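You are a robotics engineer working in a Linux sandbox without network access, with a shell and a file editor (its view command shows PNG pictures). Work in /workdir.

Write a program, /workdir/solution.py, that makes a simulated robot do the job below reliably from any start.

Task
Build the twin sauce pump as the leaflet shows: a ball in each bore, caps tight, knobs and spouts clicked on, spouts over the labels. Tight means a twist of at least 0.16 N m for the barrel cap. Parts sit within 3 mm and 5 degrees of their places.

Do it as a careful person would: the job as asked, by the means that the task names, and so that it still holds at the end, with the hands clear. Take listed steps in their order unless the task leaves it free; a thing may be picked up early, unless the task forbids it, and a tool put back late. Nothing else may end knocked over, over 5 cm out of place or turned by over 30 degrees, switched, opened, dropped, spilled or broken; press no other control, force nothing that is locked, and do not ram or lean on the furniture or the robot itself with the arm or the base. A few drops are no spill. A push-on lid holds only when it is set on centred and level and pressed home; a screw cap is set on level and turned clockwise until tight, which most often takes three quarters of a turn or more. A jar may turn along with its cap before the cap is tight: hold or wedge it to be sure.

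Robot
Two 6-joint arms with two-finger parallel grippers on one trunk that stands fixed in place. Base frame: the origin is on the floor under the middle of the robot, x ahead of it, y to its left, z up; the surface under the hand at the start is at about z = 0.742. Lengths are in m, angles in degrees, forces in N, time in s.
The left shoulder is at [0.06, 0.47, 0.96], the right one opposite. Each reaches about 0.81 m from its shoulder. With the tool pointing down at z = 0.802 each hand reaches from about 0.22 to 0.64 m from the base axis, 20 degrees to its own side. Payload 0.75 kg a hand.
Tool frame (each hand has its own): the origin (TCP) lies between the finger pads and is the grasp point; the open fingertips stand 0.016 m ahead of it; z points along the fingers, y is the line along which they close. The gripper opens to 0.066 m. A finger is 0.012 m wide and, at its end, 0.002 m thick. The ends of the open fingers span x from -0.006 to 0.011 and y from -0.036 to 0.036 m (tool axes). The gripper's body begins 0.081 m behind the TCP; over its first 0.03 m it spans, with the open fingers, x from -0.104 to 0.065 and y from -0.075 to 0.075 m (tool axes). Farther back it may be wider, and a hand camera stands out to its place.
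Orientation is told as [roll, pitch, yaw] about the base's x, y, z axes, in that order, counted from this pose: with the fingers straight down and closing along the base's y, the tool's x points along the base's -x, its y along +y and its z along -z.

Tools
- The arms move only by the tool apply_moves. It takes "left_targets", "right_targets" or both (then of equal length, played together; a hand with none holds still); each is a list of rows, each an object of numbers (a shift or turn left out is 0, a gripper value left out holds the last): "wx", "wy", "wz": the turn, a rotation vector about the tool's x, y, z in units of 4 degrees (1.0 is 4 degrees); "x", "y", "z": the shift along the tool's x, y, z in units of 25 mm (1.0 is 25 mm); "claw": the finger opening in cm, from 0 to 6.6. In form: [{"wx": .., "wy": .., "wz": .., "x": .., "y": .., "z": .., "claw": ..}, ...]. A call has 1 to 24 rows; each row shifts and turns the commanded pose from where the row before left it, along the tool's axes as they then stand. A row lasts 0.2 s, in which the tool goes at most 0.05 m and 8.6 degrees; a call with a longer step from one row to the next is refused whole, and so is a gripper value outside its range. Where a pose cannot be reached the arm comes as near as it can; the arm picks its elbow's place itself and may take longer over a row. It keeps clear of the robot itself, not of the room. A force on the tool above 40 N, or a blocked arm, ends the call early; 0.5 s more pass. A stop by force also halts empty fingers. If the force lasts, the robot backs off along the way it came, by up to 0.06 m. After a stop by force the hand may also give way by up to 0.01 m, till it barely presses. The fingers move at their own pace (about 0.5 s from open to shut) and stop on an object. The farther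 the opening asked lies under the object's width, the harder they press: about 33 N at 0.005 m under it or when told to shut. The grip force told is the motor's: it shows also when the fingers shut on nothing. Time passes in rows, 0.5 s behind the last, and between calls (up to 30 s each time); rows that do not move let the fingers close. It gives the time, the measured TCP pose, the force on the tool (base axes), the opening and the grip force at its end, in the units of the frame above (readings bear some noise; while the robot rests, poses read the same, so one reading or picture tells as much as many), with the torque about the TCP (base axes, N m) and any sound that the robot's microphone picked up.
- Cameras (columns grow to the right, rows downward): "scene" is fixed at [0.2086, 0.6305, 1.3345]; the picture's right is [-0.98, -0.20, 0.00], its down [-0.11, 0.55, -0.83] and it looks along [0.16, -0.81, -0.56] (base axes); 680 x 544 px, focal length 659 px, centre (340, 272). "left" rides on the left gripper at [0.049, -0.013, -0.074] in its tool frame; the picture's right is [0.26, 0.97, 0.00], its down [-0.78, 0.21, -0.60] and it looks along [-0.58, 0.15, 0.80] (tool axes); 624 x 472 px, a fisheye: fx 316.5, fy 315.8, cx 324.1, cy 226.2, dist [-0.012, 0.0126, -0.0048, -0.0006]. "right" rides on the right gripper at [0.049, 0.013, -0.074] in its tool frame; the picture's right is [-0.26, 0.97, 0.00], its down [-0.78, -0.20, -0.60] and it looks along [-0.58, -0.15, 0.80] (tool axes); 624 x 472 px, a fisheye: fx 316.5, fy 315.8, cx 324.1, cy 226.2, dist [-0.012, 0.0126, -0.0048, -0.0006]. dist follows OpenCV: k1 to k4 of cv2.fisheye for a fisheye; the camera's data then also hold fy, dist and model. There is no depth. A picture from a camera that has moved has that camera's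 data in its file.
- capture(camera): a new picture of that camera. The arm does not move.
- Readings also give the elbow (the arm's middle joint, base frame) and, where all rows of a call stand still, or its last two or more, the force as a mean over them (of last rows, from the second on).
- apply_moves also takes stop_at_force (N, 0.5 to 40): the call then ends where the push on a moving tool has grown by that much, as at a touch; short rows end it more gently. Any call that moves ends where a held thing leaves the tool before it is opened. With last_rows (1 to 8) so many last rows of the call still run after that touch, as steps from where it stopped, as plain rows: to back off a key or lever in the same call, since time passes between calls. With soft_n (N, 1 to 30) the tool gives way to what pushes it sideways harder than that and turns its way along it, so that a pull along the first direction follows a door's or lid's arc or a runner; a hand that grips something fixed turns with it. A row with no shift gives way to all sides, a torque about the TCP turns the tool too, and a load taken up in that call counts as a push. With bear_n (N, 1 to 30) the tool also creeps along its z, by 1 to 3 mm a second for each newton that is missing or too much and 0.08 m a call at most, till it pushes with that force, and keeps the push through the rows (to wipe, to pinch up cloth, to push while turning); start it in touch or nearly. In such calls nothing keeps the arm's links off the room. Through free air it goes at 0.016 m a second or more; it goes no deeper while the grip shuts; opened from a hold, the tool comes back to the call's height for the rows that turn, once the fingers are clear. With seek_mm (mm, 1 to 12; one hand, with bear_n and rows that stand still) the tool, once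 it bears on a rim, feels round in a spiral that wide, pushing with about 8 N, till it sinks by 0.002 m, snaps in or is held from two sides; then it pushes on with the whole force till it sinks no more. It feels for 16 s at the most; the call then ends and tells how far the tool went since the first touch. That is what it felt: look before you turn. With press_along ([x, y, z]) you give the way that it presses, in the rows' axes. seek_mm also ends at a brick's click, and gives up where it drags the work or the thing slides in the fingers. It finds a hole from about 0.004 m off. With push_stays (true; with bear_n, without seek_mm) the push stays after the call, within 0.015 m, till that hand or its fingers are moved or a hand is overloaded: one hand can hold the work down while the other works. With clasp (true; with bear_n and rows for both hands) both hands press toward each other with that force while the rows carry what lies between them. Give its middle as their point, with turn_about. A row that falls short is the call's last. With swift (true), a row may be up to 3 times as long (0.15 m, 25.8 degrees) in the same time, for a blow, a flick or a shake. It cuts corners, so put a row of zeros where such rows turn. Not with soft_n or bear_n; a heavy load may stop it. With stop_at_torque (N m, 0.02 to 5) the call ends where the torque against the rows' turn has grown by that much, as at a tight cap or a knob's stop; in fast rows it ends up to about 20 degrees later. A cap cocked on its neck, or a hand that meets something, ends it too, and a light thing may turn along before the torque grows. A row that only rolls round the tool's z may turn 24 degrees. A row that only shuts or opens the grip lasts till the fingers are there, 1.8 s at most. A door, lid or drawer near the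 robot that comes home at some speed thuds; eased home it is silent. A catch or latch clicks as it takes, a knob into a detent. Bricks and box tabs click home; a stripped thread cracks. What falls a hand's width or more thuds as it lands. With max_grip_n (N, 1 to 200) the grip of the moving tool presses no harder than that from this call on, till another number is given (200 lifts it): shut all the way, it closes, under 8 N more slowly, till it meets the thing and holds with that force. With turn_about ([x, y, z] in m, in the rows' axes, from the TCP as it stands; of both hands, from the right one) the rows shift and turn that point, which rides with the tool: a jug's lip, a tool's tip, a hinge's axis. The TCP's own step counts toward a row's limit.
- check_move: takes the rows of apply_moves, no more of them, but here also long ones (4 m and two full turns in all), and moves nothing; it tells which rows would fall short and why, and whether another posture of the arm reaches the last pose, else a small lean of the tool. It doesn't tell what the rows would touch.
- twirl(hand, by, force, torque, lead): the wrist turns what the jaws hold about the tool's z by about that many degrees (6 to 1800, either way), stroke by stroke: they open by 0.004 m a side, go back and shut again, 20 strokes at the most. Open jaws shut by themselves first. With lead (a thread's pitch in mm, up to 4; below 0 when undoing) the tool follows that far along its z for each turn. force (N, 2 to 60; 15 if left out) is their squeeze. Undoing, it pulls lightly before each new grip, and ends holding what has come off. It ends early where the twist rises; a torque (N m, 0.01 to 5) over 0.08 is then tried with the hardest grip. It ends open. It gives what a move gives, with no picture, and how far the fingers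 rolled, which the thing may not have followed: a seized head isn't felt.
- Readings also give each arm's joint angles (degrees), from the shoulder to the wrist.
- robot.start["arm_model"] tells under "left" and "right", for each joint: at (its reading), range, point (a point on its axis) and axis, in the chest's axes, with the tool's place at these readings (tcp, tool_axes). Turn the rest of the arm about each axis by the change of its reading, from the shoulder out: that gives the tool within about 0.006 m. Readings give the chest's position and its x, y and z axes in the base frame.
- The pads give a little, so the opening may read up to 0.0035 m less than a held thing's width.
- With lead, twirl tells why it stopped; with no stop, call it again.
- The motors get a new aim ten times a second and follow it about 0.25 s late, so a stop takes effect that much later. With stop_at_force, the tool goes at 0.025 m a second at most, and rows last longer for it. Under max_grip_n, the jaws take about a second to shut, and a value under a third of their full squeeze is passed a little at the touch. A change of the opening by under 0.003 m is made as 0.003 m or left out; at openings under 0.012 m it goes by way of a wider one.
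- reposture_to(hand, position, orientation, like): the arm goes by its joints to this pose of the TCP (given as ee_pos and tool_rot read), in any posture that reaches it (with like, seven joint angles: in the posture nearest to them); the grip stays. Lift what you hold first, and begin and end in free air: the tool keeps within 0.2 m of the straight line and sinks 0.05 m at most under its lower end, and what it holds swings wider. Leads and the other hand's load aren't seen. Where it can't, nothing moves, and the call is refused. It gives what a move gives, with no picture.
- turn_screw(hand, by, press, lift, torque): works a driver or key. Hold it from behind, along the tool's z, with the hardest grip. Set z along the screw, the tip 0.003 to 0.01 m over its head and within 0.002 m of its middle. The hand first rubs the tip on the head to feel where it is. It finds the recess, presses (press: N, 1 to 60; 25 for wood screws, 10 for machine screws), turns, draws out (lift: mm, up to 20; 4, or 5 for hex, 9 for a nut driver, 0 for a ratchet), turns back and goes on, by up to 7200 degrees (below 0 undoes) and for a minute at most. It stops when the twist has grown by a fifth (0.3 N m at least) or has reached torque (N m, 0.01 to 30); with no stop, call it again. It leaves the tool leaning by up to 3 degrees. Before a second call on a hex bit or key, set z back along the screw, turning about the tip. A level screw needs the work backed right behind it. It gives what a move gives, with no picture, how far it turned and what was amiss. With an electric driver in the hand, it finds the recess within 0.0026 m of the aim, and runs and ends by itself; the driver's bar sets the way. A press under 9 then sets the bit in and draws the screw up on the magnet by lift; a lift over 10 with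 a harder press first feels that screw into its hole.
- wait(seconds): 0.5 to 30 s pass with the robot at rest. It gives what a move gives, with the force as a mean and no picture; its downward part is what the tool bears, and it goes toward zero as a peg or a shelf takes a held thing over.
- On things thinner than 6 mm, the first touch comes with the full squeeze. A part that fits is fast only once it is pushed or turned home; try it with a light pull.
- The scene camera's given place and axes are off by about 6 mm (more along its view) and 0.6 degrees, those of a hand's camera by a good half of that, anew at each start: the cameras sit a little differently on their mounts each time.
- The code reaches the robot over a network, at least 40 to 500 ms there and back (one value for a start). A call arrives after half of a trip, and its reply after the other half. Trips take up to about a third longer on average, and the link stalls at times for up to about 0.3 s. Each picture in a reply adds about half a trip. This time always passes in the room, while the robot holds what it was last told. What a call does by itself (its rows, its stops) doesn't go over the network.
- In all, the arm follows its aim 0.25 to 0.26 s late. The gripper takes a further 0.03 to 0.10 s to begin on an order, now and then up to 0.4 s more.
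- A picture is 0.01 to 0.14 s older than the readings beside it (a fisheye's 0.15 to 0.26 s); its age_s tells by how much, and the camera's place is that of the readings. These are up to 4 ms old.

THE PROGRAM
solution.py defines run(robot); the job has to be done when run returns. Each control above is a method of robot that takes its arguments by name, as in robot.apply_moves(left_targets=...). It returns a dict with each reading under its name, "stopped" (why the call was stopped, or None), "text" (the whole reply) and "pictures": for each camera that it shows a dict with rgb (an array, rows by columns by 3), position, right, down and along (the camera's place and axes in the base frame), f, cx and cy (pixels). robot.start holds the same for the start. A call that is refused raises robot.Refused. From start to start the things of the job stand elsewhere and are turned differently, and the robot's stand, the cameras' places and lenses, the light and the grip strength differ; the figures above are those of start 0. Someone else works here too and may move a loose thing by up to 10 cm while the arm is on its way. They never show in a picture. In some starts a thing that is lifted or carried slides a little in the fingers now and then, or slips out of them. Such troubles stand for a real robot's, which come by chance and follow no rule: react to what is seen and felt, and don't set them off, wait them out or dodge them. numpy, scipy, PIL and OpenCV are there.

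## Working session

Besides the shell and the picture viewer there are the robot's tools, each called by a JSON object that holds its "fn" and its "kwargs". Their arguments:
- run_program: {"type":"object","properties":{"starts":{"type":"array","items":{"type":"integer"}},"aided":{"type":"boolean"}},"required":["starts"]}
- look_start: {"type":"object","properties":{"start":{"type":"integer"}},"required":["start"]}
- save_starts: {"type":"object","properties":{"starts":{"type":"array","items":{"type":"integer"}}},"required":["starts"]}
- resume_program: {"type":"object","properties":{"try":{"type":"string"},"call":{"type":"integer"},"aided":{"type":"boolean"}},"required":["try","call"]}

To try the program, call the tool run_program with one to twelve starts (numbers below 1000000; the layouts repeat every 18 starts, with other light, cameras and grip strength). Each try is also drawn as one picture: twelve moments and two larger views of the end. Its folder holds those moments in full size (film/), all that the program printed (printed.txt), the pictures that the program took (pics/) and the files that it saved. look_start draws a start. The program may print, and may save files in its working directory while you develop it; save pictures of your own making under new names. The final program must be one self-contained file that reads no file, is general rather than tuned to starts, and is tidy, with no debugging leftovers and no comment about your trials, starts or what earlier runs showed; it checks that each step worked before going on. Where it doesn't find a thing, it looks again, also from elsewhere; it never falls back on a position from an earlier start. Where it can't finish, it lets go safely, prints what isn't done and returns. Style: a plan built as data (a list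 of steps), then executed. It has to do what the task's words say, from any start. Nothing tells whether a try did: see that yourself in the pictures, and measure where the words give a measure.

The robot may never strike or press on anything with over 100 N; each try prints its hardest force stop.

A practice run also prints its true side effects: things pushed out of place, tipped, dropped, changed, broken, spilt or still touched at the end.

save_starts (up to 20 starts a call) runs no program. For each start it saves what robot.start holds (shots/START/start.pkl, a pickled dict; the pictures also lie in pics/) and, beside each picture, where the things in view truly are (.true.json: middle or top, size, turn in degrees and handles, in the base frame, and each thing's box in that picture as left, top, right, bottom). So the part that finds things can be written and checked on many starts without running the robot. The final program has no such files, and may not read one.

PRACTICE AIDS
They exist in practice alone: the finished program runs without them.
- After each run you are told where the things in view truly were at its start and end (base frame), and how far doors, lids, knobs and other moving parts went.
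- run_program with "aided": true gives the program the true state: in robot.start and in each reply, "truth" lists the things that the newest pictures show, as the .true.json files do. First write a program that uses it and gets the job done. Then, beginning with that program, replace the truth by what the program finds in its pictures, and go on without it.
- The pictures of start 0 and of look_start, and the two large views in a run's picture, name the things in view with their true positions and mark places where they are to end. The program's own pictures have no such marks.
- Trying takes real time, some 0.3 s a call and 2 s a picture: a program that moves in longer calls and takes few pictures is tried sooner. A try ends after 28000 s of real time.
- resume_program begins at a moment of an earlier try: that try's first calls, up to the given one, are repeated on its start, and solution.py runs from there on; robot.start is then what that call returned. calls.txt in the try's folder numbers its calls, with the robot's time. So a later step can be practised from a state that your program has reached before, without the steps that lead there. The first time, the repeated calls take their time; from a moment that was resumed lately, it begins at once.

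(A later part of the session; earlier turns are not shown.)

```bash
cd /workdir; cat src/d_z_search.py; cat src/h_station.py
```

```text
# ---------------------------------------------------------------------------------------------
# Searching the table
# ---------------------------------------------------------------------------------------------

CELL = 2 * MM
GRID = np.stack(np.meshgrid(np.arange(-0.24, 0.33, CELL), np.arange(-0.35, 0.35, CELL), [0], indexing="ij"), -1)[:, :, 0]


def worth(view, points):
    """How well a view shows these points: the closer and steeper, the better."""
    distance = np.linalg.norm(view.eye - points, axis=-1)
    return view.shows(view.project(points)) * (view.eye[2] - points[..., 2]) ** 2 / distance ** 3


def best_views(views, place, span, count):
    """The views that show all of a thing best."""
    points = place + span * np.array([X, -X, Y, -Y, 0 * Z])
    merits = [worth(view, points).min() * ~PUMP.hides(points, view.eye, 0).any() for view in views]
    return [views[k] for k in np.argsort(merits)[::-1][:count] if merits[k] > 0] or views[-1:]


def plan_view(views, look, height):
    """A map of the table that tells how much the views agree on a look at this height. Distant ones count less."""
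    points = GRID + height * Z
    weights = [worth(view, points) for view in views]
    total = sum(weight * view.has(look, view.project(points)) for view, weight in zip(views, weights))
    return (total / np.maximum(sum(weights), 1 / 0.25)).astype(np.float32)


def likely_places(kind, views, free, count):
    """The places within the free cells where something of the kind's look and size stands out."""
    radius = int(kind.width / 2 / CELL) + 1
    distance = np.hypot(*np.mgrid[-radius - 4:radius + 5, -radius - 4:radius + 5])
    inner, outer = distance < radius, (distance > radius + 1) & (distance < radius + 4.5)
    evidence = plan_view(views, kind.look, 21 * MM if kind is KNOB else min(0.7 * kind.height, 17 * MM))
    if kind is KNOB:        # where its flat top mirrors the lamp, only a ring is dark
        evidence = cv2.morphologyEx(evidence, cv2.MORPH_CLOSE, np.uint8(inner))
    evidence -= np.maximum(np.median(evidence, 0, keepdims=True), np.median(evidence, 1, keepdims=True))
    evidence = np.maximum(evidence, 0) * free
    merit = blurred(cv2.filter2D(evidence, -1, inner / inner.sum() - outer / outer.sum()), 1) * free
    peaks = (merit == cv2.dilate(merit, np.uint8(distance < radius + 3))) & (merit > 0.02)
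    return GRID[peaks][np.argsort(-merit[peaks])[:count]]


def likeness(kind, frame, shifts, view):
    """How much the picture looks like the part at the pose, for each of the shifts; nan where it is hidden."""
    eye = placed(inverse(frame), view.eye)
    middle = placed(frame, kind.shape.middle)
    offsets = (view.project(middle + shifts) - view.project(middle))[:, None]
    on, beside = (view.project(placed(frame, points)) + offsets for points in kind.shape.patches(eye))
    seen = view.shows(on)
    inside = (view.has(kind.look, on) * seen).sum(1) / (seen.sum(1) + 1e-9)
    if kind is KNOB:        # its flat top may mirror the lamp
        inside = np.minimum(2 * inside, 1)
    open_beside = view.shows(beside)
    outside = (view.has(kind.look, beside) * open_beside).sum(1) / (open_beside.sum(1) + 1e-9)
    if kind.look == "shiny":
        merit = inside - outside
    else:
        points, tangents = kind.shape.outline(eye)
        pixels = view.project(placed(frame, points))
        u, v = unit(view.project(placed(frame, points + 1e-4 * tangents)) - pixels).T
        edges = (sample(view.grain, pixels + offsets) * np.c_[v ** 2 - u ** 2, -2 * u * v]).sum(2).mean(1) / 1000
        merit = np.sqrt(np.maximum(edges, 0) * np.maximum(inside - 0.6 * outside, 0))
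    return np.where(seen.mean(1) > 0.7, merit, np.nan)


def locate(kind, guesses, views, reach, spacing, count=1):
    """The poses that look most like the part, within a level reach of the guesses, with their likeness."""
    ticks = np.arange(-round(reach / spacing), round(reach / spacing) + 1) * spacing
    shifts = np.stack(np.meshgrid(ticks, ticks, [0]), -1).reshape(-1, 3)
    found = []
    for guess in guesses:
        merits = np.array([likeness(kind, guess, shifts, view) for view in views])
        merit = np.nansum(merits, 0) / np.maximum(np.isfinite(merits).sum(0), 0.7 * len(views))
        peaks = np.flatnonzero(merit == cv2.dilate(merit.reshape(len(ticks), -1), np.ones((5, 5))).ravel())
        found += [(merit[k], pose(shifts[k]) @ guess) for k in peaks[np.argsort(-merit[peaks])[:count]]]
    return sorted(found, key=lambda entry: -entry[0])[:count]


def ball_in_bore(view, bore, rim_height, rim_radius):
    """Whether a picture from above shows a ball, dark with glints. An empty bore's bottom is evenly bright."""
    def brightness(height, radii):
        points = np.vstack([around(placed(bore, height * Z), Z, radius, 0.7 * MM)[0] for radius in radii])
        return sample(view.smooth, view.project(points)[None]).mean(2)

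    bottom = brightness(PLATE_TOP * MM, np.arange(0.8, 3.5, 0.8) * MM)
    return bool(np.quantile(bottom, 0.25) < min(0.72 * np.median(brightness(rim_height, [rim_radius])), 0.8 * bottom.max()))


def find_leaflet(views):
    """The least and the greatest y of the leaflet, by the step in brightness along its foot."""
    ys = np.arange(-0.33, 0.33, CELL)
    rows = [np.stack([np.full_like(ys, x), ys, np.full_like(ys, z)], 1)
            for x, z in ((LEAFLET_FOOT + 7 * MM, 6 * MM), (LEAFLET_FOOT + 10 * MM, 11 * MM))]
    points = np.stack(rows)
    weights = [worth(view, points) for view in views]
    total = sum(weight * sample(view.smooth, view.project(points)).mean(2) for view, weight in zip(views, weights))
    grey = (total / (sum(weights) + 1e-9)).mean(0)
    rise = np.convolve(grey, [1] * 6 + [-1] * 6, "same")
    span = round(LEAFLET_WIDTH / CELL)
    first = 6 + np.argmax((rise[:-span] - rise[span:])[6:-6])
    return ys[first] - CELL / 2, ys[first + span] - CELL / 2


# ---------------------------------------------------------------------------------------------
# The station as the robot knows it
# ---------------------------------------------------------------------------------------------

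HOLDER_X, HOLDER_Y, STAND_TOP, HOLDER_TOP = 120 * MM, 245 * MM, 12 * MM, 33 * MM
HOLDERS = [(HOLDER_X, side * HOLDER_Y, 19 * MM, HOLDER_TOP) for side in (-1, 1)]
HOLDER_SHAPE = Shape(cores=[post(12, 28, 19, x / MM, y / MM) for x, y, _, _ in HOLDERS])
# The two stands, and the next station's cups and leaflet.
FIXED_BLOCKS = [(0.122, 0.195, 0.023, 0.073, STAND_TOP), (0.122, -0.195, 0.023, 0.073, STAND_TOP),
                (0, -0.6, 0.155, 0.258, 0.08), (0.4, -0.7, 0.213, 0.3, LEAFLET_TOP)]
ON_TABLE = (GRID[..., 0] > -0.215) & (np.abs(GRID[..., 1]) < 0.322)
SPOTS = np.array([(x, y, 0) for x in np.arange(-0.15, 0.07, 0.015) for y in np.arange(-0.255, 0.26, 0.015)])
TRUNK_FRONT, TRUNK_TOP = 0.123, -0.128      # the edge of the robot's own platform, from a shoulder
# Poses of the left hand (the right one mirrors them). Lookouts: x, y in the base frame, heading,
# lean. Pump views: heading from the line of the arm, lean, roll, distance. Survey: x, y on the mat.
LOOKOUTS = [(0.30, 0.13, -10, 10), (0.36, 0.10, -35, 18), (0.28, 0.04, 0, 25), (0.38, 0.22, -50, 15)]
PUMP_VIEWS = [(0, 20, 0, 0.28), (25, 25, 0, 0.26), (55, 30, 0, 0.26), (30, 20, -60, 0.24), (0, 15, -80, 0.24),
              (0, 45, 0, 0.30), (-35, 30, 0, 0.24), (-10, 20, 70, 0.24), (0, 5, 0, 0.22)]
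SURVEY = [(-0.14, 0.08), (-0.14, 0.24), (0.02, 0.26), (0.17, 0.25), (0.17, 0.08)]
MOST_VAIN_SEARCHES = 8


class Station:
    """The two arms, the parts and the free room between them."""

    def __init__(self, robot):
        self.arms = [Arm(robot, name) for name in ("left", "right")]
        self.pump = pose()
        self.parts = [Part(PLUNGER, pose((x, y, STAND_TOP))) for x, y, _, _ in HOLDERS]
        self.leaflet = (-0.3, 0.3)
        self.working = None         # the arm that is over the table
        self.vain_searches = 0

    def room(self, *without, planned=()):
        """The room as it is but for some parts, and with some that are yet to be built in."""
        parts = [part for part in [*self.parts, *planned] if part not in without]
        posts = HOLDERS + PUMP.posts(self.pump) + [post for part in parts for post in part.kind.shape.posts(part.pose)]
        plate = (*self.pump[:2, 3], 0.056, 0.09, 0.006)
        shoulder = max((arm.base for arm in self.arms if arm.sightings), key=lambda base: base[0])
        trunk = (shoulder[0] - 0.2, 0, 0.2 + TRUNK_FRONT, 1, shoulder[2] + TRUNK_TOP)
        return Room(posts, FIXED_BLOCKS + [plate, trunk], self.leaflet)

    def spots(self, room, kind, height, count=12):
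        """Free places on the mat where a part may be put down, spread as widely as they go."""
        gaps = room.gaps(SPOTS) - (62 * MM if kind is SPOUT else kind.width / 2 + 24 * MM)
        free = SPOTS[gaps >= min(0, np.sort(gaps)[-4])]
        chosen = [free[np.linalg.norm(free - [-0.1, 0, 0], axis=1).argmin()]]
        while len(chosen) < min(count, len(free)):
            chosen.append(free[np.linalg.norm(free[:, None] - chosen, axis=2).min(1).argmax()])
        return [Site(room, kind, pose(place + height * Z), kind.height + OVER - height) for place in chosen]

    # Moving about

    def park(self, arm):
        rest = pointing(arm.base * [1, 1, 0] + [0.21, -arm.side * 0.05, 0.28], 0)
        if len(arm.sightings):
            arm.travel(self.room().route(arm, rest))
        else:
            arm.travel(arm.swing(arm.joints, arm.joints_for(rest)))

    def go(self, arm, goal, held=None):
        """Moves a hand through free air, with the other one out of its way."""
        if self.working not in (None, arm):
            self.park(self.working)
        self.working = arm
        load = placed(arm.load, held.kind.shape.skin) if held else None
        arm.travel(self.room(held).route(arm, goal, load), rest=3)

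    def vantage(self, arm, target, distance, heading, lean=0.0, roll=0.0):
        """A free pose that looks at the target, leaning as little more as needed; or None."""
        room = self.room()
        for more in np.arange(0, 45, 5) * DEG:
            goal = arm.facing(target, distance, heading, lean + more, roll)
            if arm.slack(goal) > 2 * DEG and room.clearance(goal, arm.opening) > 0.02 and placed(goal, PAD)[2] > 0.04:
                return goal
        return None

    def peer(self, target, distance, lean=0.0):
        """A picture of the target by the arm that gets there best, or None."""
        for arm in sorted(self.arms, key=lambda arm: np.linalg.norm(arm.base - target) - 0.1 * (arm is self.working)):
            for heading in (arm.heading(target), 0):
                goal = self.vantage(arm, target, distance, heading, lean)
                if goal is not None:
                    self.go(arm, goal)
                    return arm.look()
        return None

    def peer_down(self, target, distance):
        """A picture from straight above the target, or None."""
        room, moves = self.room(), []
        for arm in self.arms:
            for heading in HEADINGS:
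                goal = arm.facing(target, distance, heading, 0)
                goal = pose(target, aligning(placed(goal, arm.mount()[:3, 3]) - target, Z)) @ pose(-target) @ goal
                if arm.slack(goal) > 2 * DEG and room.clearance(goal, arm.opening) > 0.015:
                    moves.append(Move(np.abs(arm.joints_for(goal) - arm.wish).max() + 3 * (arm is not self.working), arm, goal))
        move = cheapest(moves)
        if move.arm:
            self.go(move.arm, move.taking)
            return move.arm.look()
        return None

    # Calibrating

    def sight_pump(self, arm, view, guess, spread):
        view.locate(arm.tool_at(view.joints), arm.mount())
        fit = fit_shape(PUMP, guess, [view], spread, (10, 8, 6, 4, 3, 2, 2))
        if fit.match < 0.72 or fit.count < 280:
            return False
        arm.sightings.append((view.joints, view.camera, fit))
        arm.calibrate()
        return True

    def find_pump(self, arm):
        """Finds the hand's fingers and then the pump, from lookouts high above the table."""
        views = []
        for x, y, heading, lean in LOOKOUTS:
            goal = pointing([x, arm.side * y, 0.27], arm.side * heading * DEG, lean * DEG)
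            arm.travel(arm.swing(arm.joints, arm.joints_for(goal)), rest=3)
            views.append(arm.look())
            if len(views) < 2:
                continue
            arm.fingers = fit_fingers([arm.first_picture] + [view.picture for view in views], arm.nominal_mount)
            arm.errors[12:18] = between(arm.fingers.pose, pose())
            found = []
            for view in views:
                view.locate(view.tool, arm.mount())
                found.append((*find_labels(view, np.array([0.4, 0, 0.005]), 0.22, np.arange(-14, 15, 2) * DEG), view))
            for merit, guess, view in sorted(found, key=lambda entry: -entry[0]):
                if arm.fingers.match > 0.6 and merit > 0.2 and self.sight_pump(arm, view, guess, spread_of(20, 6)):
                    return
        raise Trouble(f"the {arm.name} camera does not find the pump")

    def calibrate(self, arm):
        """Looks at the pump from many sides, and then over the arm's half of the mat."""
        self.find_pump(arm)
        self.working, views = arm, []
        middle = 30 * MM * Z
        wishes = [(middle, distance, arm.heading(middle) + arm.side * heading * DEG, lean * DEG, arm.side * roll * DEG)
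                  for heading, lean, roll, distance in PUMP_VIEWS]
        wishes += [(np.array([x, arm.side * y, 0]), 0.33, -arm.side * 10 * DEG) for x, y in SURVEY]
        for wish in wishes:
            goal = self.vantage(arm, *wish)
            if goal is None:
                continue
            self.go(arm, goal)
            views.append(arm.look())
            guess = pose()
            if len(arm.sightings) < 4:
                merit, found = find_labels(views[-1], np.array([-0.047, 0, 0.005]), 0.05, np.arange(-8, 9, 2) * DEG)
                guess = found if merit > 0.3 else guess
            self.sight_pump(arm, views[-1], guess, spread_of(12, 4))
        if len(arm.sightings) < 5:
            raise Trouble(f"the {arm.name} camera does not see the pump well enough")
        for view in views:
            view.locate(arm.tool_at(view.joints), arm.mount())
        self.park(arm)
        self.working = None
        return views

    # Keeping track of things

    def search(self, kinds, views, tumbled=False, besides=()):
        """The likeliest parts of these kinds on the free table (a kind for each part), with their likeness."""
        room = self.room(planned=besides)
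        free = ON_TABLE & (np.array([room.gaps(row) for row in GRID]) > 4 * MM)
        candidates = []
        for kind in dict.fromkeys(kinds):
            anyhow, shape = tumbled or kind is SPOUT, kind.shape
            count, reach, spacing = (4, 0.55 * shape.span + 3 * MM, 3 * MM) if anyhow else (7, 0.4 * kind.width + 3 * MM, 1.5 * MM)
            if kind is BALL:
                count, spacing = 7, 1.5 * MM
            for place in likely_places(kind, views, free, len(kinds) + 4):
                seen_in = best_views(views, place + kind.width / 2 * Z, 0.7 * shape.span, count)
                guesses = [pose(place) @ rest for rest in kind.rests[:None if anyhow else 1]]
                (merit, frame), = locate(kind, guesses, seen_in, reach, spacing)
                candidates.append((merit, Part(kind, frame, anyhow)))
        wanted, found = list(kinds), []
        for merit, part in sorted(candidates, key=lambda candidate: -candidate[0]):
            apart = all(np.hypot(*(part.middle - other.middle)[:2]) > (part.kind.width + other.kind.width) / 2 for _, other in found)
            clear = room.gaps(np.array([part.middle, part.place]) * [1, 1, 0]).min() > min(0.4 * part.kind.width, 10 * MM)
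            if part.kind in wanted and apart and clear:
                wanted.remove(part.kind)
                found.append((merit, part))
        return found

    def survey(self, kinds):
        """Calibrates the arms, and finds the leaflet and the loose parts."""
        self.park(self.arms[1])
        views = [view for arm in self.arms for view in self.calibrate(arm)]
        self.leaflet = find_leaflet(views)
        for looks in (("red", "yellow"), ("dark", "light"), ("shiny",)):
            self.parts += [part for _, part in self.search([kind for kind in kinds if kind.look in looks], views)]

    def bears_out(self, part, sure=False):
        """Takes a close look where a part is thought to be, and notes the part if it is there."""
        self.parts.append(part)
        view = self.peer(part.middle, 0.15) or self.peer(part.middle, 0.21)
        part.sure = sure
        if not (view and self.sight(part, view)) and not sure:
            self.parts.pop()
        return part in self.parts

    def seek(self, kind, near, tumbled):
        """Looks for a part that is not where it was thought to be: near that place, then all over the table.

        A find counts once a close look bears it out, or if it is a good one at that very place again.
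        """
        if self.vain_searches >= MOST_VAIN_SEARCHES:
            raise Trouble(f"it is no use to look for the {kind.name} again")
        for arm in self.arms:
            arm.jaws(WIDEST)
        views, doubtful = [], []
        close = [near * [1, 1, 0] + shift for shift in 0.07 * np.array([X, Y, -X, -Y])]
        halves = [[np.array([x, side * y, 0]) for x, y in SURVEY] for side in sorted((1, -1), key=lambda side: -side * near[1])]
        for targets, distance, least in ((close, 0.24, 0.45), (halves[0], 0.3, 0.45), (halves[1], 0.3, 0.25)):
            views += filter(None, [self.peer(target, distance) for target in targets])
            for _ in range(3):
                found = self.search([kind], views, tumbled, besides=doubtful) if views else []
                if not found or found[0][0] < least:
                    break
                merit, part = found[0]
                if self.bears_out(part, sure=merit > 0.55 and np.linalg.norm(part.middle - near) < 8 * MM):
                    return
                doubtful.append(part)
        self.vain_searches += 1
        raise Trouble(f"a {kind.name} is not to be found")

    def others(self, part):
        """The shapes that may hide a part, or the pump if no part is named."""
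        fixed = [(HOLDER_SHAPE, pose())] + ([(PUMP, self.pump)] if part else [])
        return fixed + [(other.kind.shape, other.pose) for other in self.parts if other is not part]

    def sight(self, part, view):
        """Measures a part that stands free in a close picture; tells whether it is there."""
        kind, shape, others = part.kind, part.kind.shape, self.others(part)
        guesses = [part.pose] + [pose(part.middle * [1, 1, 0]) @ rest for rest in kind.rests if part.tumbled]
        if kind.look == "shiny":        # it mirrors so much that its edges mislead
            guesses = [guess for guess in guesses if guess[:3, 2] @ part.pose[:3, 2] > -0.2]       # both ends look alike
            (_, frame), = locate(kind, guesses, [view], 14 * MM, 1 * MM)
            guesses = [swivelled(frame, shape.middle, by * DEG) for by in (range(-8, 9, 2) if Part(kind, frame).lying else [0])]
            (merit, frame), = locate(kind, guesses, [view], 1.5 * MM, 0.5 * MM)
            part.pose = frame if merit > 0.5 else part.pose
            return merit > 0.5

        def share(fit):
            """The match, lessened where much of the outline is hidden. A squat part mostly stands on its foot."""
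            odds = 0.8 if kind.width > kind.height and Part(kind, fit.pose).lying else 1
            return odds * fit.match * min(1, fit.count / (0.5 * len(shape.outline(placed(inverse(fit.pose), view.eye))[0])))

        if part.tumbled or kind is not PLUNGER:
            guesses = [part.pose] + [frame for _, frame in locate(kind, guesses, [view], 24 * MM, 2 * MM, 10 if part.tumbled else 4)]
        spread = spread_of((2, 2, 1), (5, 5, 8 if part.tumbled else 0.01))
        fit = max((fit_shape(shape, guess, [view], spread_about(guess, pose(placed(guess, shape.middle)), spread),
                             (8, 6, 4, 3, 2, 2), others) for guess in guesses), key=share)
        if share(fit) < (0.35 if kind is PLUNGER and not part.tumbled else 0.5):
            return False
        part.pose = fit.pose
        if part.tilt < 9 * DEG:
            spread = spread_of((2, 2, 0.5), (0.1, 0.1, 3 if kind is SPOUT else 0.01))
            part.pose = fit_shape(shape, levelled(part.pose, shape.middle), [view], spread, (3, 2, 2), others).pose
        return True

    def move_pump(self, frame):
        """Notes a new pose of the pump and of all that is built in."""
        frame = raised(levelled(frame), -frame[2, 3])
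        for part in self.parts:
            if part.built:
                part.pose = frame @ inverse(self.pump) @ part.pose
        self.pump = frame

    def track_pump(self, view):
        """Follows the pump, which stands loose on the mat; tells whether the picture shows it."""
        others = self.others(None)
        fit = fit_shape(PUMP, self.pump, [view], spread_of((3, 3, 0.3), (0.1, 0.1, 2)), (6, 4, 3, 2, 2), others)
        if fit.count < 150:
            return False
        if fit.match < 0.5:
            _, labelled = find_labels(view, self.pump[:3, 3], 0.18, np.arange(-30, 31, 2) * DEG)
            guesses = [self.pump @ pose(shift) for shift in 8 * MM * np.array([X, Y, -X, -Y])] + [labelled] * (labelled is not None)
            fit = max((fit_shape(PUMP, guess, [view], spread_of((8, 8, 4), (1, 1, 3)), (10, 8, 6, 4, 3, 2, 2), others)
                       for guess in guesses), key=lambda fit: fit.match * (fit.count >= 150))
            if fit.match < 0.5:
                return False
        self.move_pump(fit.pose)
        return True

    def track_by(self, part, view):
        """Follows the pump by a part that is built in, where a picture shows little else."""
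        expected = part.pose
        self.sight(part, view)
        shift, part.pose = (part.pose - expected)[:3, 3], expected
        self.move_pump(pose(shift) @ self.pump)

    def review_pump(self):
        """Steps back to see where the pump stands now."""
        for distance, lean in ((0.27, 10), (0.3, 30)):
            view = self.peer(placed(self.pump, 30 * MM * Z), distance, lean * DEG)
            if view and self.track_pump(view):
                return
```

```bash
cd /workdir; cat src/d_vision.py; cat dev/b9.py dev/b10.py dev/b11.py dev/topple.py
```

```text
# ---------------------------------------------------------------------------------------------
# Pictures and the fitting of shapes to them
# ---------------------------------------------------------------------------------------------

class View:
    """A picture of a hand's fisheye camera, with the camera's pose in the station frame."""

    def __init__(self, picture, tool, mount, opening, joints=None):
        self.picture, self.joints = picture, joints
        self.rgb = np.ascontiguousarray(picture["rgb"])
        self.focal = np.array([picture["f"], picture["fy"]])
        self.centre = np.array([picture["cx"], picture["cy"]])
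        self.lens = np.r_[np.asarray(picture["dist"])[::-1], 1]
        self.opening = opening
        self.locate(tool, mount)

    def locate(self, tool, mount):
        self.tool, self.camera = tool, tool @ mount
        self.eye = self.camera[:3, 3]
        clear = np.zeros(self.rgb.shape[:2], np.uint8)
        cv2.circle(clear, tuple(int(c) for c in self.centre), int(0.98 * self.focal[0]), 1, -1)
        for side in (-1, 1):
            for corners in (FINGER_TIP + FINGER_SHANK, FINGER_SHANK + FINGER_ROOT):
                corners = finger(corners, self.opening, side)
                self.paint(clear, placed(tool, corners), 0)
        self.clear = cv2.erode(clear, np.ones((7, 7)), borderValue=0) > 0

    @property
    @lru_cache(maxsize=2)
    def smooth(self):
        return blurred(self.rgb.astype(np.float32) / 255, 0.8)

    @cached_property
    def grain(self):
        """The edges as vectors at twice their angle, spread over about 1.5 mm (in thousandths)."""
        across, down = (cv2.Sobel(np.sqrt(self.smooth + 0.02), -1, *order) / 8 for order in ((1, 0), (0, 1)))
        field = np.dstack([(across ** 2 - down ** 2).sum(2), (2 * across * down).sum(2)])
        field /= (across ** 2 + down ** 2).sum(2, keepdims=True) + 0.012 ** 2
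        spread = np.clip(1.3 * MM * self.focal[0] / self.eye[2], 1, 3)
        return (1000 * np.hypot(1, spread / 2) * blurred(field, spread)).astype(np.int16)

    @cached_property
    def looks(self):
        """For each look of a part, how much each pixel has it (0 to 255)."""
        red, yellow = colours(self.rgb)
        grey = self.smooth.mean(2)
        small = cv2.resize(self.rgb, None, fx=0.25, fy=0.25, interpolation=cv2.INTER_AREA).mean(2).astype(np.uint8)
        reach = int(np.clip(0.012 * self.focal[0] / self.eye[2], 8, 30))
        ground = cv2.resize(cv2.medianBlur(small, 2 * reach + 1), grey.shape[::-1]).astype(np.float32) / 255 + 0.02
        plain = ~(red | yellow)
        glare = self.smooth[..., :2].min(2) > 0.92
        pale = np.clip(0.35 + 4 * (self.smooth[..., 1] - self.smooth[..., 2]), 0, 1)
        detail = np.abs(grey - cv2.medianBlur(grey, 5)) + 0.5 * np.abs(grey - blurred(grey, 1.5))
        looks = {"red": red, "yellow": np.maximum(yellow, glare * pale),
                 "light": plain * np.clip((grey / ground - 1.1) / 0.4, 0, 1),
                 "dark": plain * np.clip((0.95 - grey / ground) / 0.25, 0, 1),
                 "shiny": np.clip((blurred(detail, 1.2) / np.sqrt(ground) - 0.008) / 0.03, 0, 1)}
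        return {name: blurred((255.0 * look).astype(np.uint8), 0.8) for name, look in looks.items()}

    def has(self, look, pixels):
        """How much these pixels have a look (0 to 1)."""
        return sample(self.looks[look], pixels) / 255

    def paint(self, mask, corners, value):
        """Fills the picture of the convex body with these corners."""
        shares = np.linspace(0, 1, 9)[:, None, None, None]
        pixels = self.project(shares * corners[:, None] + (1 - shares) * corners[None]).reshape(-1, 2)
        cv2.fillConvexPoly(mask, cv2.convexHull(np.round(pixels).astype(np.int32)), value)

    def project(self, points):
        local = (np.asarray(points) - self.eye) @ self.camera[:3, :3]
        radius = np.hypot(local[..., 0], local[..., 1]) + 1e-12
        off_axis = np.minimum(np.arctan2(radius, local[..., 2]), 1.5)
        bent = off_axis * np.polyval(self.lens, off_axis ** 2)
        return local[..., :2] * (bent / radius)[..., None] * self.focal + self.centre

    def shows(self, pixels):
        """Which pixels lie in the picture and beside the fingers."""
        height, width = self.clear.shape
        index = np.clip(np.round(pixels).astype(int), 0, [width - 1, height - 1])
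        return self.clear[index[..., 1], index[..., 0]]

    def edges(self, pixels, normals, reach):
        """How far along each normal the nearest strong edge lies (pixels), and its strength."""
        steps = np.arange(-reach - 1, reach + 1.01, 0.5)
        line = pixels[:, None] + steps[:, None] * normals[:, None]
        sideways = (normals[:, ::-1] * [-1, 1])[:, None]
        profile = sum(sample(self.smooth, line + shift * sideways) for shift in (-1.5, 0, 1.5)) / 3
        slope = np.linalg.norm(profile[:, 2:] - profile[:, :-2], axis=2)
        slope /= np.sqrt(profile[:, 1:-1].mean(2) + 0.05)
        inner = slope[:, 1:-1]
        peaks = (inner >= slope[:, :-2]) & (inner > slope[:, 2:])
        merit = np.sqrt(inner) * peaks * np.exp(-(steps[2:-2] / reach) ** 2)
        best, rows = merit.argmax(1), np.arange(len(pixels))
        before, top, after = (slope[rows, best + k] for k in range(3))
        offset = steps[best + 2] + 0.25 * (before - after) / np.minimum(before - 2 * top + after, -1e-9)
        return np.clip(offset, -reach, reach), top * peaks[rows, best]


def blurred(image, spread):
    return cv2.GaussianBlur(image, (0, 0), spread)


def sample(image, pixels):
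    pixels = pixels.astype(np.float32)
    return cv2.remap(image, pixels[..., 0], pixels[..., 1], cv2.INTER_LINEAR, borderMode=cv2.BORDER_REPLICATE)


@dataclass
class Fit:
    pose: np.ndarray
    firmness: np.ndarray    # the inverse covariance of a step from the pose
    match: float            # the share of the visible outline that lies on an edge
    count: int              # how many points of the outline are visible


def visible_outline(shape, frame, view, others):
    points, tangents = shape.outline(placed(inverse(frame), view.eye))
    world = placed(frame, points)
    _, sideways, ahead = placed(inverse(view.tool), world).T
    seen = view.shows(view.project(world)) | ((np.abs(sideways) < view.opening / 2 + 1.5 * MM) & (ahead < PAD[2]))
    for other, place in others:
        back = inverse(place)
        seen &= ~other.hides(placed(back, world), placed(back, view.eye), 0.7 * MM)
    return points[seen], tangents[seen]


def edge_errors(view, frame, points, tangents, reach):
    """The edges' offsets in pixels, their weights, and the offsets' change with a step of the pose."""
    world = placed(frame, points)
    pixels = view.project(world)
    slopes = np.stack([view.project(world + 1e-5 * axis) - pixels for axis in frame[:3, :3].T], -1) / 1e-5
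    normals = unit(np.einsum("nij,nj->ni", slopes, tangents))[:, ::-1] * [-1, 1]
    offsets, strength = view.edges(pixels, normals, reach)
    pull = np.einsum("ni,nij->nj", normals, slopes)
    return offsets, np.clip((strength - 0.015) / 0.07, 0, 1), np.hstack([pull, np.cross(points, pull)])


def fit_outline(outline, guess, views, spread, reaches):
    """Moves the guess till the outline lies on edges. The spread says how far it is likely off."""
    steps = np.diag(spread) if np.ndim(spread) == 1 else spread
    frame, prior = guess, np.linalg.inv(steps @ steps.T)
    firmness, match, count = prior, 0.0, 0
    for reach in reaches:
        visible = [(view, *outline(frame, view)) for view in views]
        found = [edge_errors(view, frame, points, tangents, reach) for view, points, tangents in visible if len(points)]
        if not found:
            return Fit(frame, prior, 0.0, 0)
        offsets, trust, slopes = (np.concatenate(column) for column in zip(*found))
        drift, step, scale = between(guess, frame), np.zeros(6), max(reach / 5, 0.45)
        for widen in (3, 2, 1, 1, 1):
            weights = trust / (1 + ((offsets - slopes @ step) / (scale * widen)) ** 2) / (2 * scale) ** 2
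            firmness = prior + slopes.T @ (weights[:, None] * slopes)
            step = np.linalg.solve(firmness, slopes.T @ (weights * offsets) - prior @ drift)
        frame = frame @ nudge(step)
        match, count = np.mean((np.abs(offsets - slopes @ step) < 0.8) & (trust > 0.1)), len(offsets)
    return Fit(frame, firmness, match, count)


def fit_shape(shape, guess, views, spread, reaches=(6, 4, 3, 2), others=()):
    return fit_outline(lambda frame, view: visible_outline(shape, frame, view, others), guess, views, spread, reaches)


def spread_of(shift_mm, turn_degrees):
    return np.r_[np.broadcast_to(shift_mm, 3) * MM, np.broadcast_to(turn_degrees, 3) * DEG]


def spread_about(frame, pivot, spread):
    """A spread that is given along and about the axes of a pivot, as steps of the frame."""
    pivot = inverse(frame) @ pivot
    axes = pivot[:3, :3]
    return np.block([[axes, np.cross(pivot[:3, 3], axes.T).T], [0 * axes, axes]]) * spread


def fit_fingers(pictures, mount):
    """Finds the open fingers, which stay in place in pictures taken from different poses."""
    blend = np.mean([picture["rgb"] for picture in pictures], axis=0).astype(np.uint8)
    view = View({**pictures[0], "rgb": blend}, pose(), mount, WIDEST)
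    edges = [along(*finger(edge, WIDEST, side), 2 * MM) for edge in FINGER_EDGES for side in (-1, 1)]
    points, tangents = (np.vstack(column) for column in zip(*edges))
    grey = blurred(np.sqrt(view.smooth.mean(2)), 1.5)
    slope = np.dstack([cv2.Sobel(grey, -1, 1, 0), cv2.Sobel(grey, -1, 0, 1)])
    normals = unit(view.project(points + MM * tangents) - view.project(points))[:, ::-1] * [-1, 1]
    steps = np.arange(-11, 11.1, 1) * MM
    shifts = np.stack(np.meshgrid(steps, steps, steps), -1).reshape(-1, 3)
    merits = np.sqrt(np.abs((sample(slope, view.project(points + shifts[:, None])) * normals).sum(2))).mean(1)
    fits = [fit_outline(lambda frame, view: (points, tangents), pose(shift), [view], spread_of(5, 0.4), (6, 4, 3, 2, 2))
            for shift in shifts[np.argsort(-merits)[:12]]]
    return max(fits, key=lambda fit: fit.match)


def colours(rgb):
    """Masks of the red and of the yellow pixels."""
    hue, saturation, value = np.moveaxis(cv2.cvtColor(rgb, cv2.COLOR_RGB2HSV), -1, 0)
    red = ((hue < 9) | (hue > 168)) & (saturation > 85) & (value > 60)
    yellow = (hue > 15) & (hue < 36) & (saturation > 85) & (value > 80)
    return red, yellow


def find_labels(view, centre, span, headings):
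    """Searches round the centre for the pump's two labels; gives a merit and the pump's pose."""
    masks = [cv2.morphologyEx(mask.astype(np.uint8), cv2.MORPH_CLOSE, np.ones((5, 5))).astype(np.float32)
             for mask in colours(view.rgb)]
    cell = 2 * MM
    x, y = np.meshgrid(np.arange(-7, 8) * cell, np.arange(-48, 49) * cell, indexing="ij")
    inside = (np.abs(x) < 7.4 * MM) & (np.abs(y) > LABEL[2] * MM) & (np.abs(y) < LABEL[3] * MM)
    patterns = [(np.where(inside, 1, -0.7) * (side * y > 0) / inside.sum() * 2).astype(np.float32) for side in (1, -1)]
    xs, ys = np.arange(-span, span, cell), np.arange(-span - 0.1, span + 0.1, cell)
    grid = np.stack(np.meshgrid(xs, ys, [0], indexing="ij"), -1)[:, :, 0]
    best = (0, None)
    for heading in headings:
        for height in (-12 * MM, 0, 12 * MM):
            plane = pose(centre + height * Z, turn(heading * Z))
            pixels = view.project(placed(plane, grid))
            red, yellow = (np.maximum(cv2.matchTemplate(sample(mask, pixels) * view.shows(pixels), pattern, cv2.TM_CCORR), 0)
                           for mask, pattern in zip(masks, patterns))
            merit = np.sqrt(red * yellow)
            i, j = np.unravel_index(merit.argmax(), merit.shape)
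            if merit[i, j] > best[0]:
                middle = np.array([(LABEL[0] + LABEL[1]) / 2, 0, LABEL[4]]) * MM
                best = (merit[i, j], plane @ pose(grid[i + 7, j + 48] - middle))
    return best
# search and close look on seeks for a lying part
from b3 import *
word=sys.argv[1]; count={}
for name,shot,st,kind,views,T,tumbled in cases(sys.argv[2:]):
    T=[t for t in T if t[1]>30 and t[0][2]>0]
    if word not in kind.name or not T: continue
    count[name]=count.get(name,0)+1
    if count[name]>3: continue
    res=[]
    for n in (4,9,14):
        if n>len(views) and n>4: break
        t=time.time(); f=st.search([kind],views[:n],True); t=time.time()-t
        if f: m,p=f[0]; e=min(np.linalg.norm((q-p.middle/MM)[:2]) for q,_ in T); res.append('%d: %.2f e%.0f t%.0f %.0fs'%(n,m,e,p.tilt/DEG,t))
        else: res.append('%d: none'%n); continue
        if e<6 and m>0.45: break
    print(name,shot,[(np.round(p).astype(int).tolist(),round(t)) for p,t in T][:1],' | '.join(res),flush=True)
# close looks at a lying part: collect
from lg import *
import sys
word=sys.argv[1]; out=[]
for d in sorted(sum([glob.glob('/workdir/runs/%s*/log.pkl'%r) for r in sys.argv[2:]],[])):
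    name=d.split('/')[-2]; R=Run(name+'/')
    for l in R.looks:
        if not l['truth'] or not (l['stack'][-1]=='take' or l['stack'][-2:]==('bears_out','peer')): continue
        st,_=at_look(R,l['shot']); aim=placed(l['tool'],HOLD); loose=[p for p in st.parts if not p.built]
        if not loose: continue
        part=st.parts[-1] if l['stack'][-1]=='peer' else min(loose,key=lambda p:np.linalg.norm((p.place-aim)[:2]))
        if word not in part.kind.name: continue
        p,tilt=min(truths(R,l,word),key=lambda t:np.linalg.norm((t[0]-part.middle/MM)[:2]),default=(np.full(3,999.),0))
        out.append((name,l['shot'],l['stack'][-1],st.parts.index(part),p,tilt,np.linalg.norm((p-part.middle/MM)[:2])))
pickle.dump(out,open('../tmp/close_%s.pkl'%word,'wb')); print(len(out),sum(o[6]<25 for o in out),sum(o[6]<25 and o[5]>30 for o in out))
# python3 b11.py word [true|false]: sight on collected close looks
from lg import *
import sys,sol
word=sys.argv[1]; which=sys.argv[2] if len(sys.argv)>2 else 'true'; F=[]; _fs=sol.fit_shape
def fs(shape,g,views,*a,**k):
    f=_fs(shape,g,views,*a,**k); F.append((f,f.match*min(1,f.count/(0.5*len(shape.outline(placed(inverse(f.pose),views[0].eye))[0]))))); return f
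sol.fit_shape=fs; ims=[]; RR={}; lines=[]
C=pickle.load(open('../tmp/close_%s.pkl'%word,'rb'))
C=[c for c in C if (c[6]<25 and c[5]>30 if which=='true' else c[6]<25 and c[5]<30 if which=='up' else c[6]>=25)]
for name,shot,how,i,p,tilt,e in C[::max(1,len(C)//20)]:
    R=RR.setdefault(name,None) or Run(name+'/'); RR[name]=R; st,l=at_look(R,shot); v=R.view(l); part=st.parts[i]; part.tumbled=True; F.clear(); ok=st.sight(part,v); best={}
    for f,s in F:
        c=int(round(angle(f.pose[:3,2],Z)/DEG/45))*45; best[c]=max(best.get(c,(0,None)),(s,f.pose),key=lambda x:x[0])
    lines.append('%s %d %s %s t%.0f/%.0f e%.0f '%(name[9:],shot,how[0],'ok' if ok else 'NO',part.tilt/DEG,tilt,np.linalg.norm((p-part.middle/MM)[:2]))+' '.join('%d:%.2f'%(c,x[0]) for c,x in sorted(best.items())))
    fr=best.get(int(round(tilt/45))*45,(0,None))[1]
    ims.append(crop(v,p*MM if e<25 else part.middle,part.kind.shape.span*1.25,250,[(part.kind.shape,fr)] if fr is not None else []))
print('\n'.join(' || '.join(lines[i:i+2]) for i in range(0,len(lines),2)))
ims=ims[:15]; ims+=[0*ims[0]]*(-len(ims)%5); cv2.imwrite('../tmp/a.png',np.vstack([np.hstack(ims[i:i+5]) for i in range(0,len(ims),5)]))

# ---- dev: lays parts on their side, to practise picking them up ----
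SKIP={1,2,3,4,5,6}
TOPPLE=dict(p={'spring':1,'plunger':0.6,'knob':0.6,'collar':0.5,'cap':0.15},done=set(),rng=None)
_ct2=carry_through
def carry_through(builder,step):
    return True if PLAN.index(step) in SKIP else _ct2(builder,step)
_take=_B.take
def _take2(self,arm,part,grip):
    ok=_take(self,arm,part,grip); T=TOPPLE; st=self.station; kind=part.kind
    if T['rng'] is None: p=LOG['start']['left_ee_pos']; T['rng']=np.random.default_rng(int(abs(p[0])*1e4)*10007+int(abs(p[1])*1e4))
    rng=T['rng']
    if not ok or STEP[0] in T['done'] or STEP[0]==7: return ok
    T['done'].add(STEP[0])
    if rng.random()>T['p'].get(kind.name.split()[-1],0): return ok
    room=st.room(part); tilt={'plunger':40,'spring':45,'knob':50}.get(kind.name,75)*DEG
    for _ in range(4000):
        c=np.r_[rng.uniform(-0.14,0.06),rng.uniform(-0.24,0.24),0]
        goal=raised(kind.grounded(pose(c)@spun(rng.uniform(0,7)*Z)@spun(tilt*Y)@spun(rng.uniform(0,7)*Z)),8*MM); tool=goal@inverse(arm.load)
        if abs(tool[2,1])<0.25 and room.gaps(placed(goal,kind.shape.skin)*[1,1,0]).min()>25*MM and effort(arm,room,kind,tool,45*MM)<4: break
    else: print('   no topple',kind.name); return ok
    st.go(arm,raised(tool,40*MM),part); arm.approach(tool,HOLD)
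    arm.jaws(gape(kind,12*MM)); arm.rise(HOLD,arm.height(HOLD)+45*MM); arm.jaws(0)
    print('   TOPPLE',kind.name,c/MM,'call',ncall()); raise Trouble('dropped')
_B.take=_take2
_pd=_B.put_down
def _pd2(self,arm,part,goal):
    print('   put_down',part.kind.name,'tilt %.0f>%.0f'%(part.tilt/DEG,angle(goal[:3,2],Z)/DEG),(goal[:2,3]/MM).round(),'call',ncall()); return _pd(self,arm,part,goal)
_B.put_down=_pd2
```

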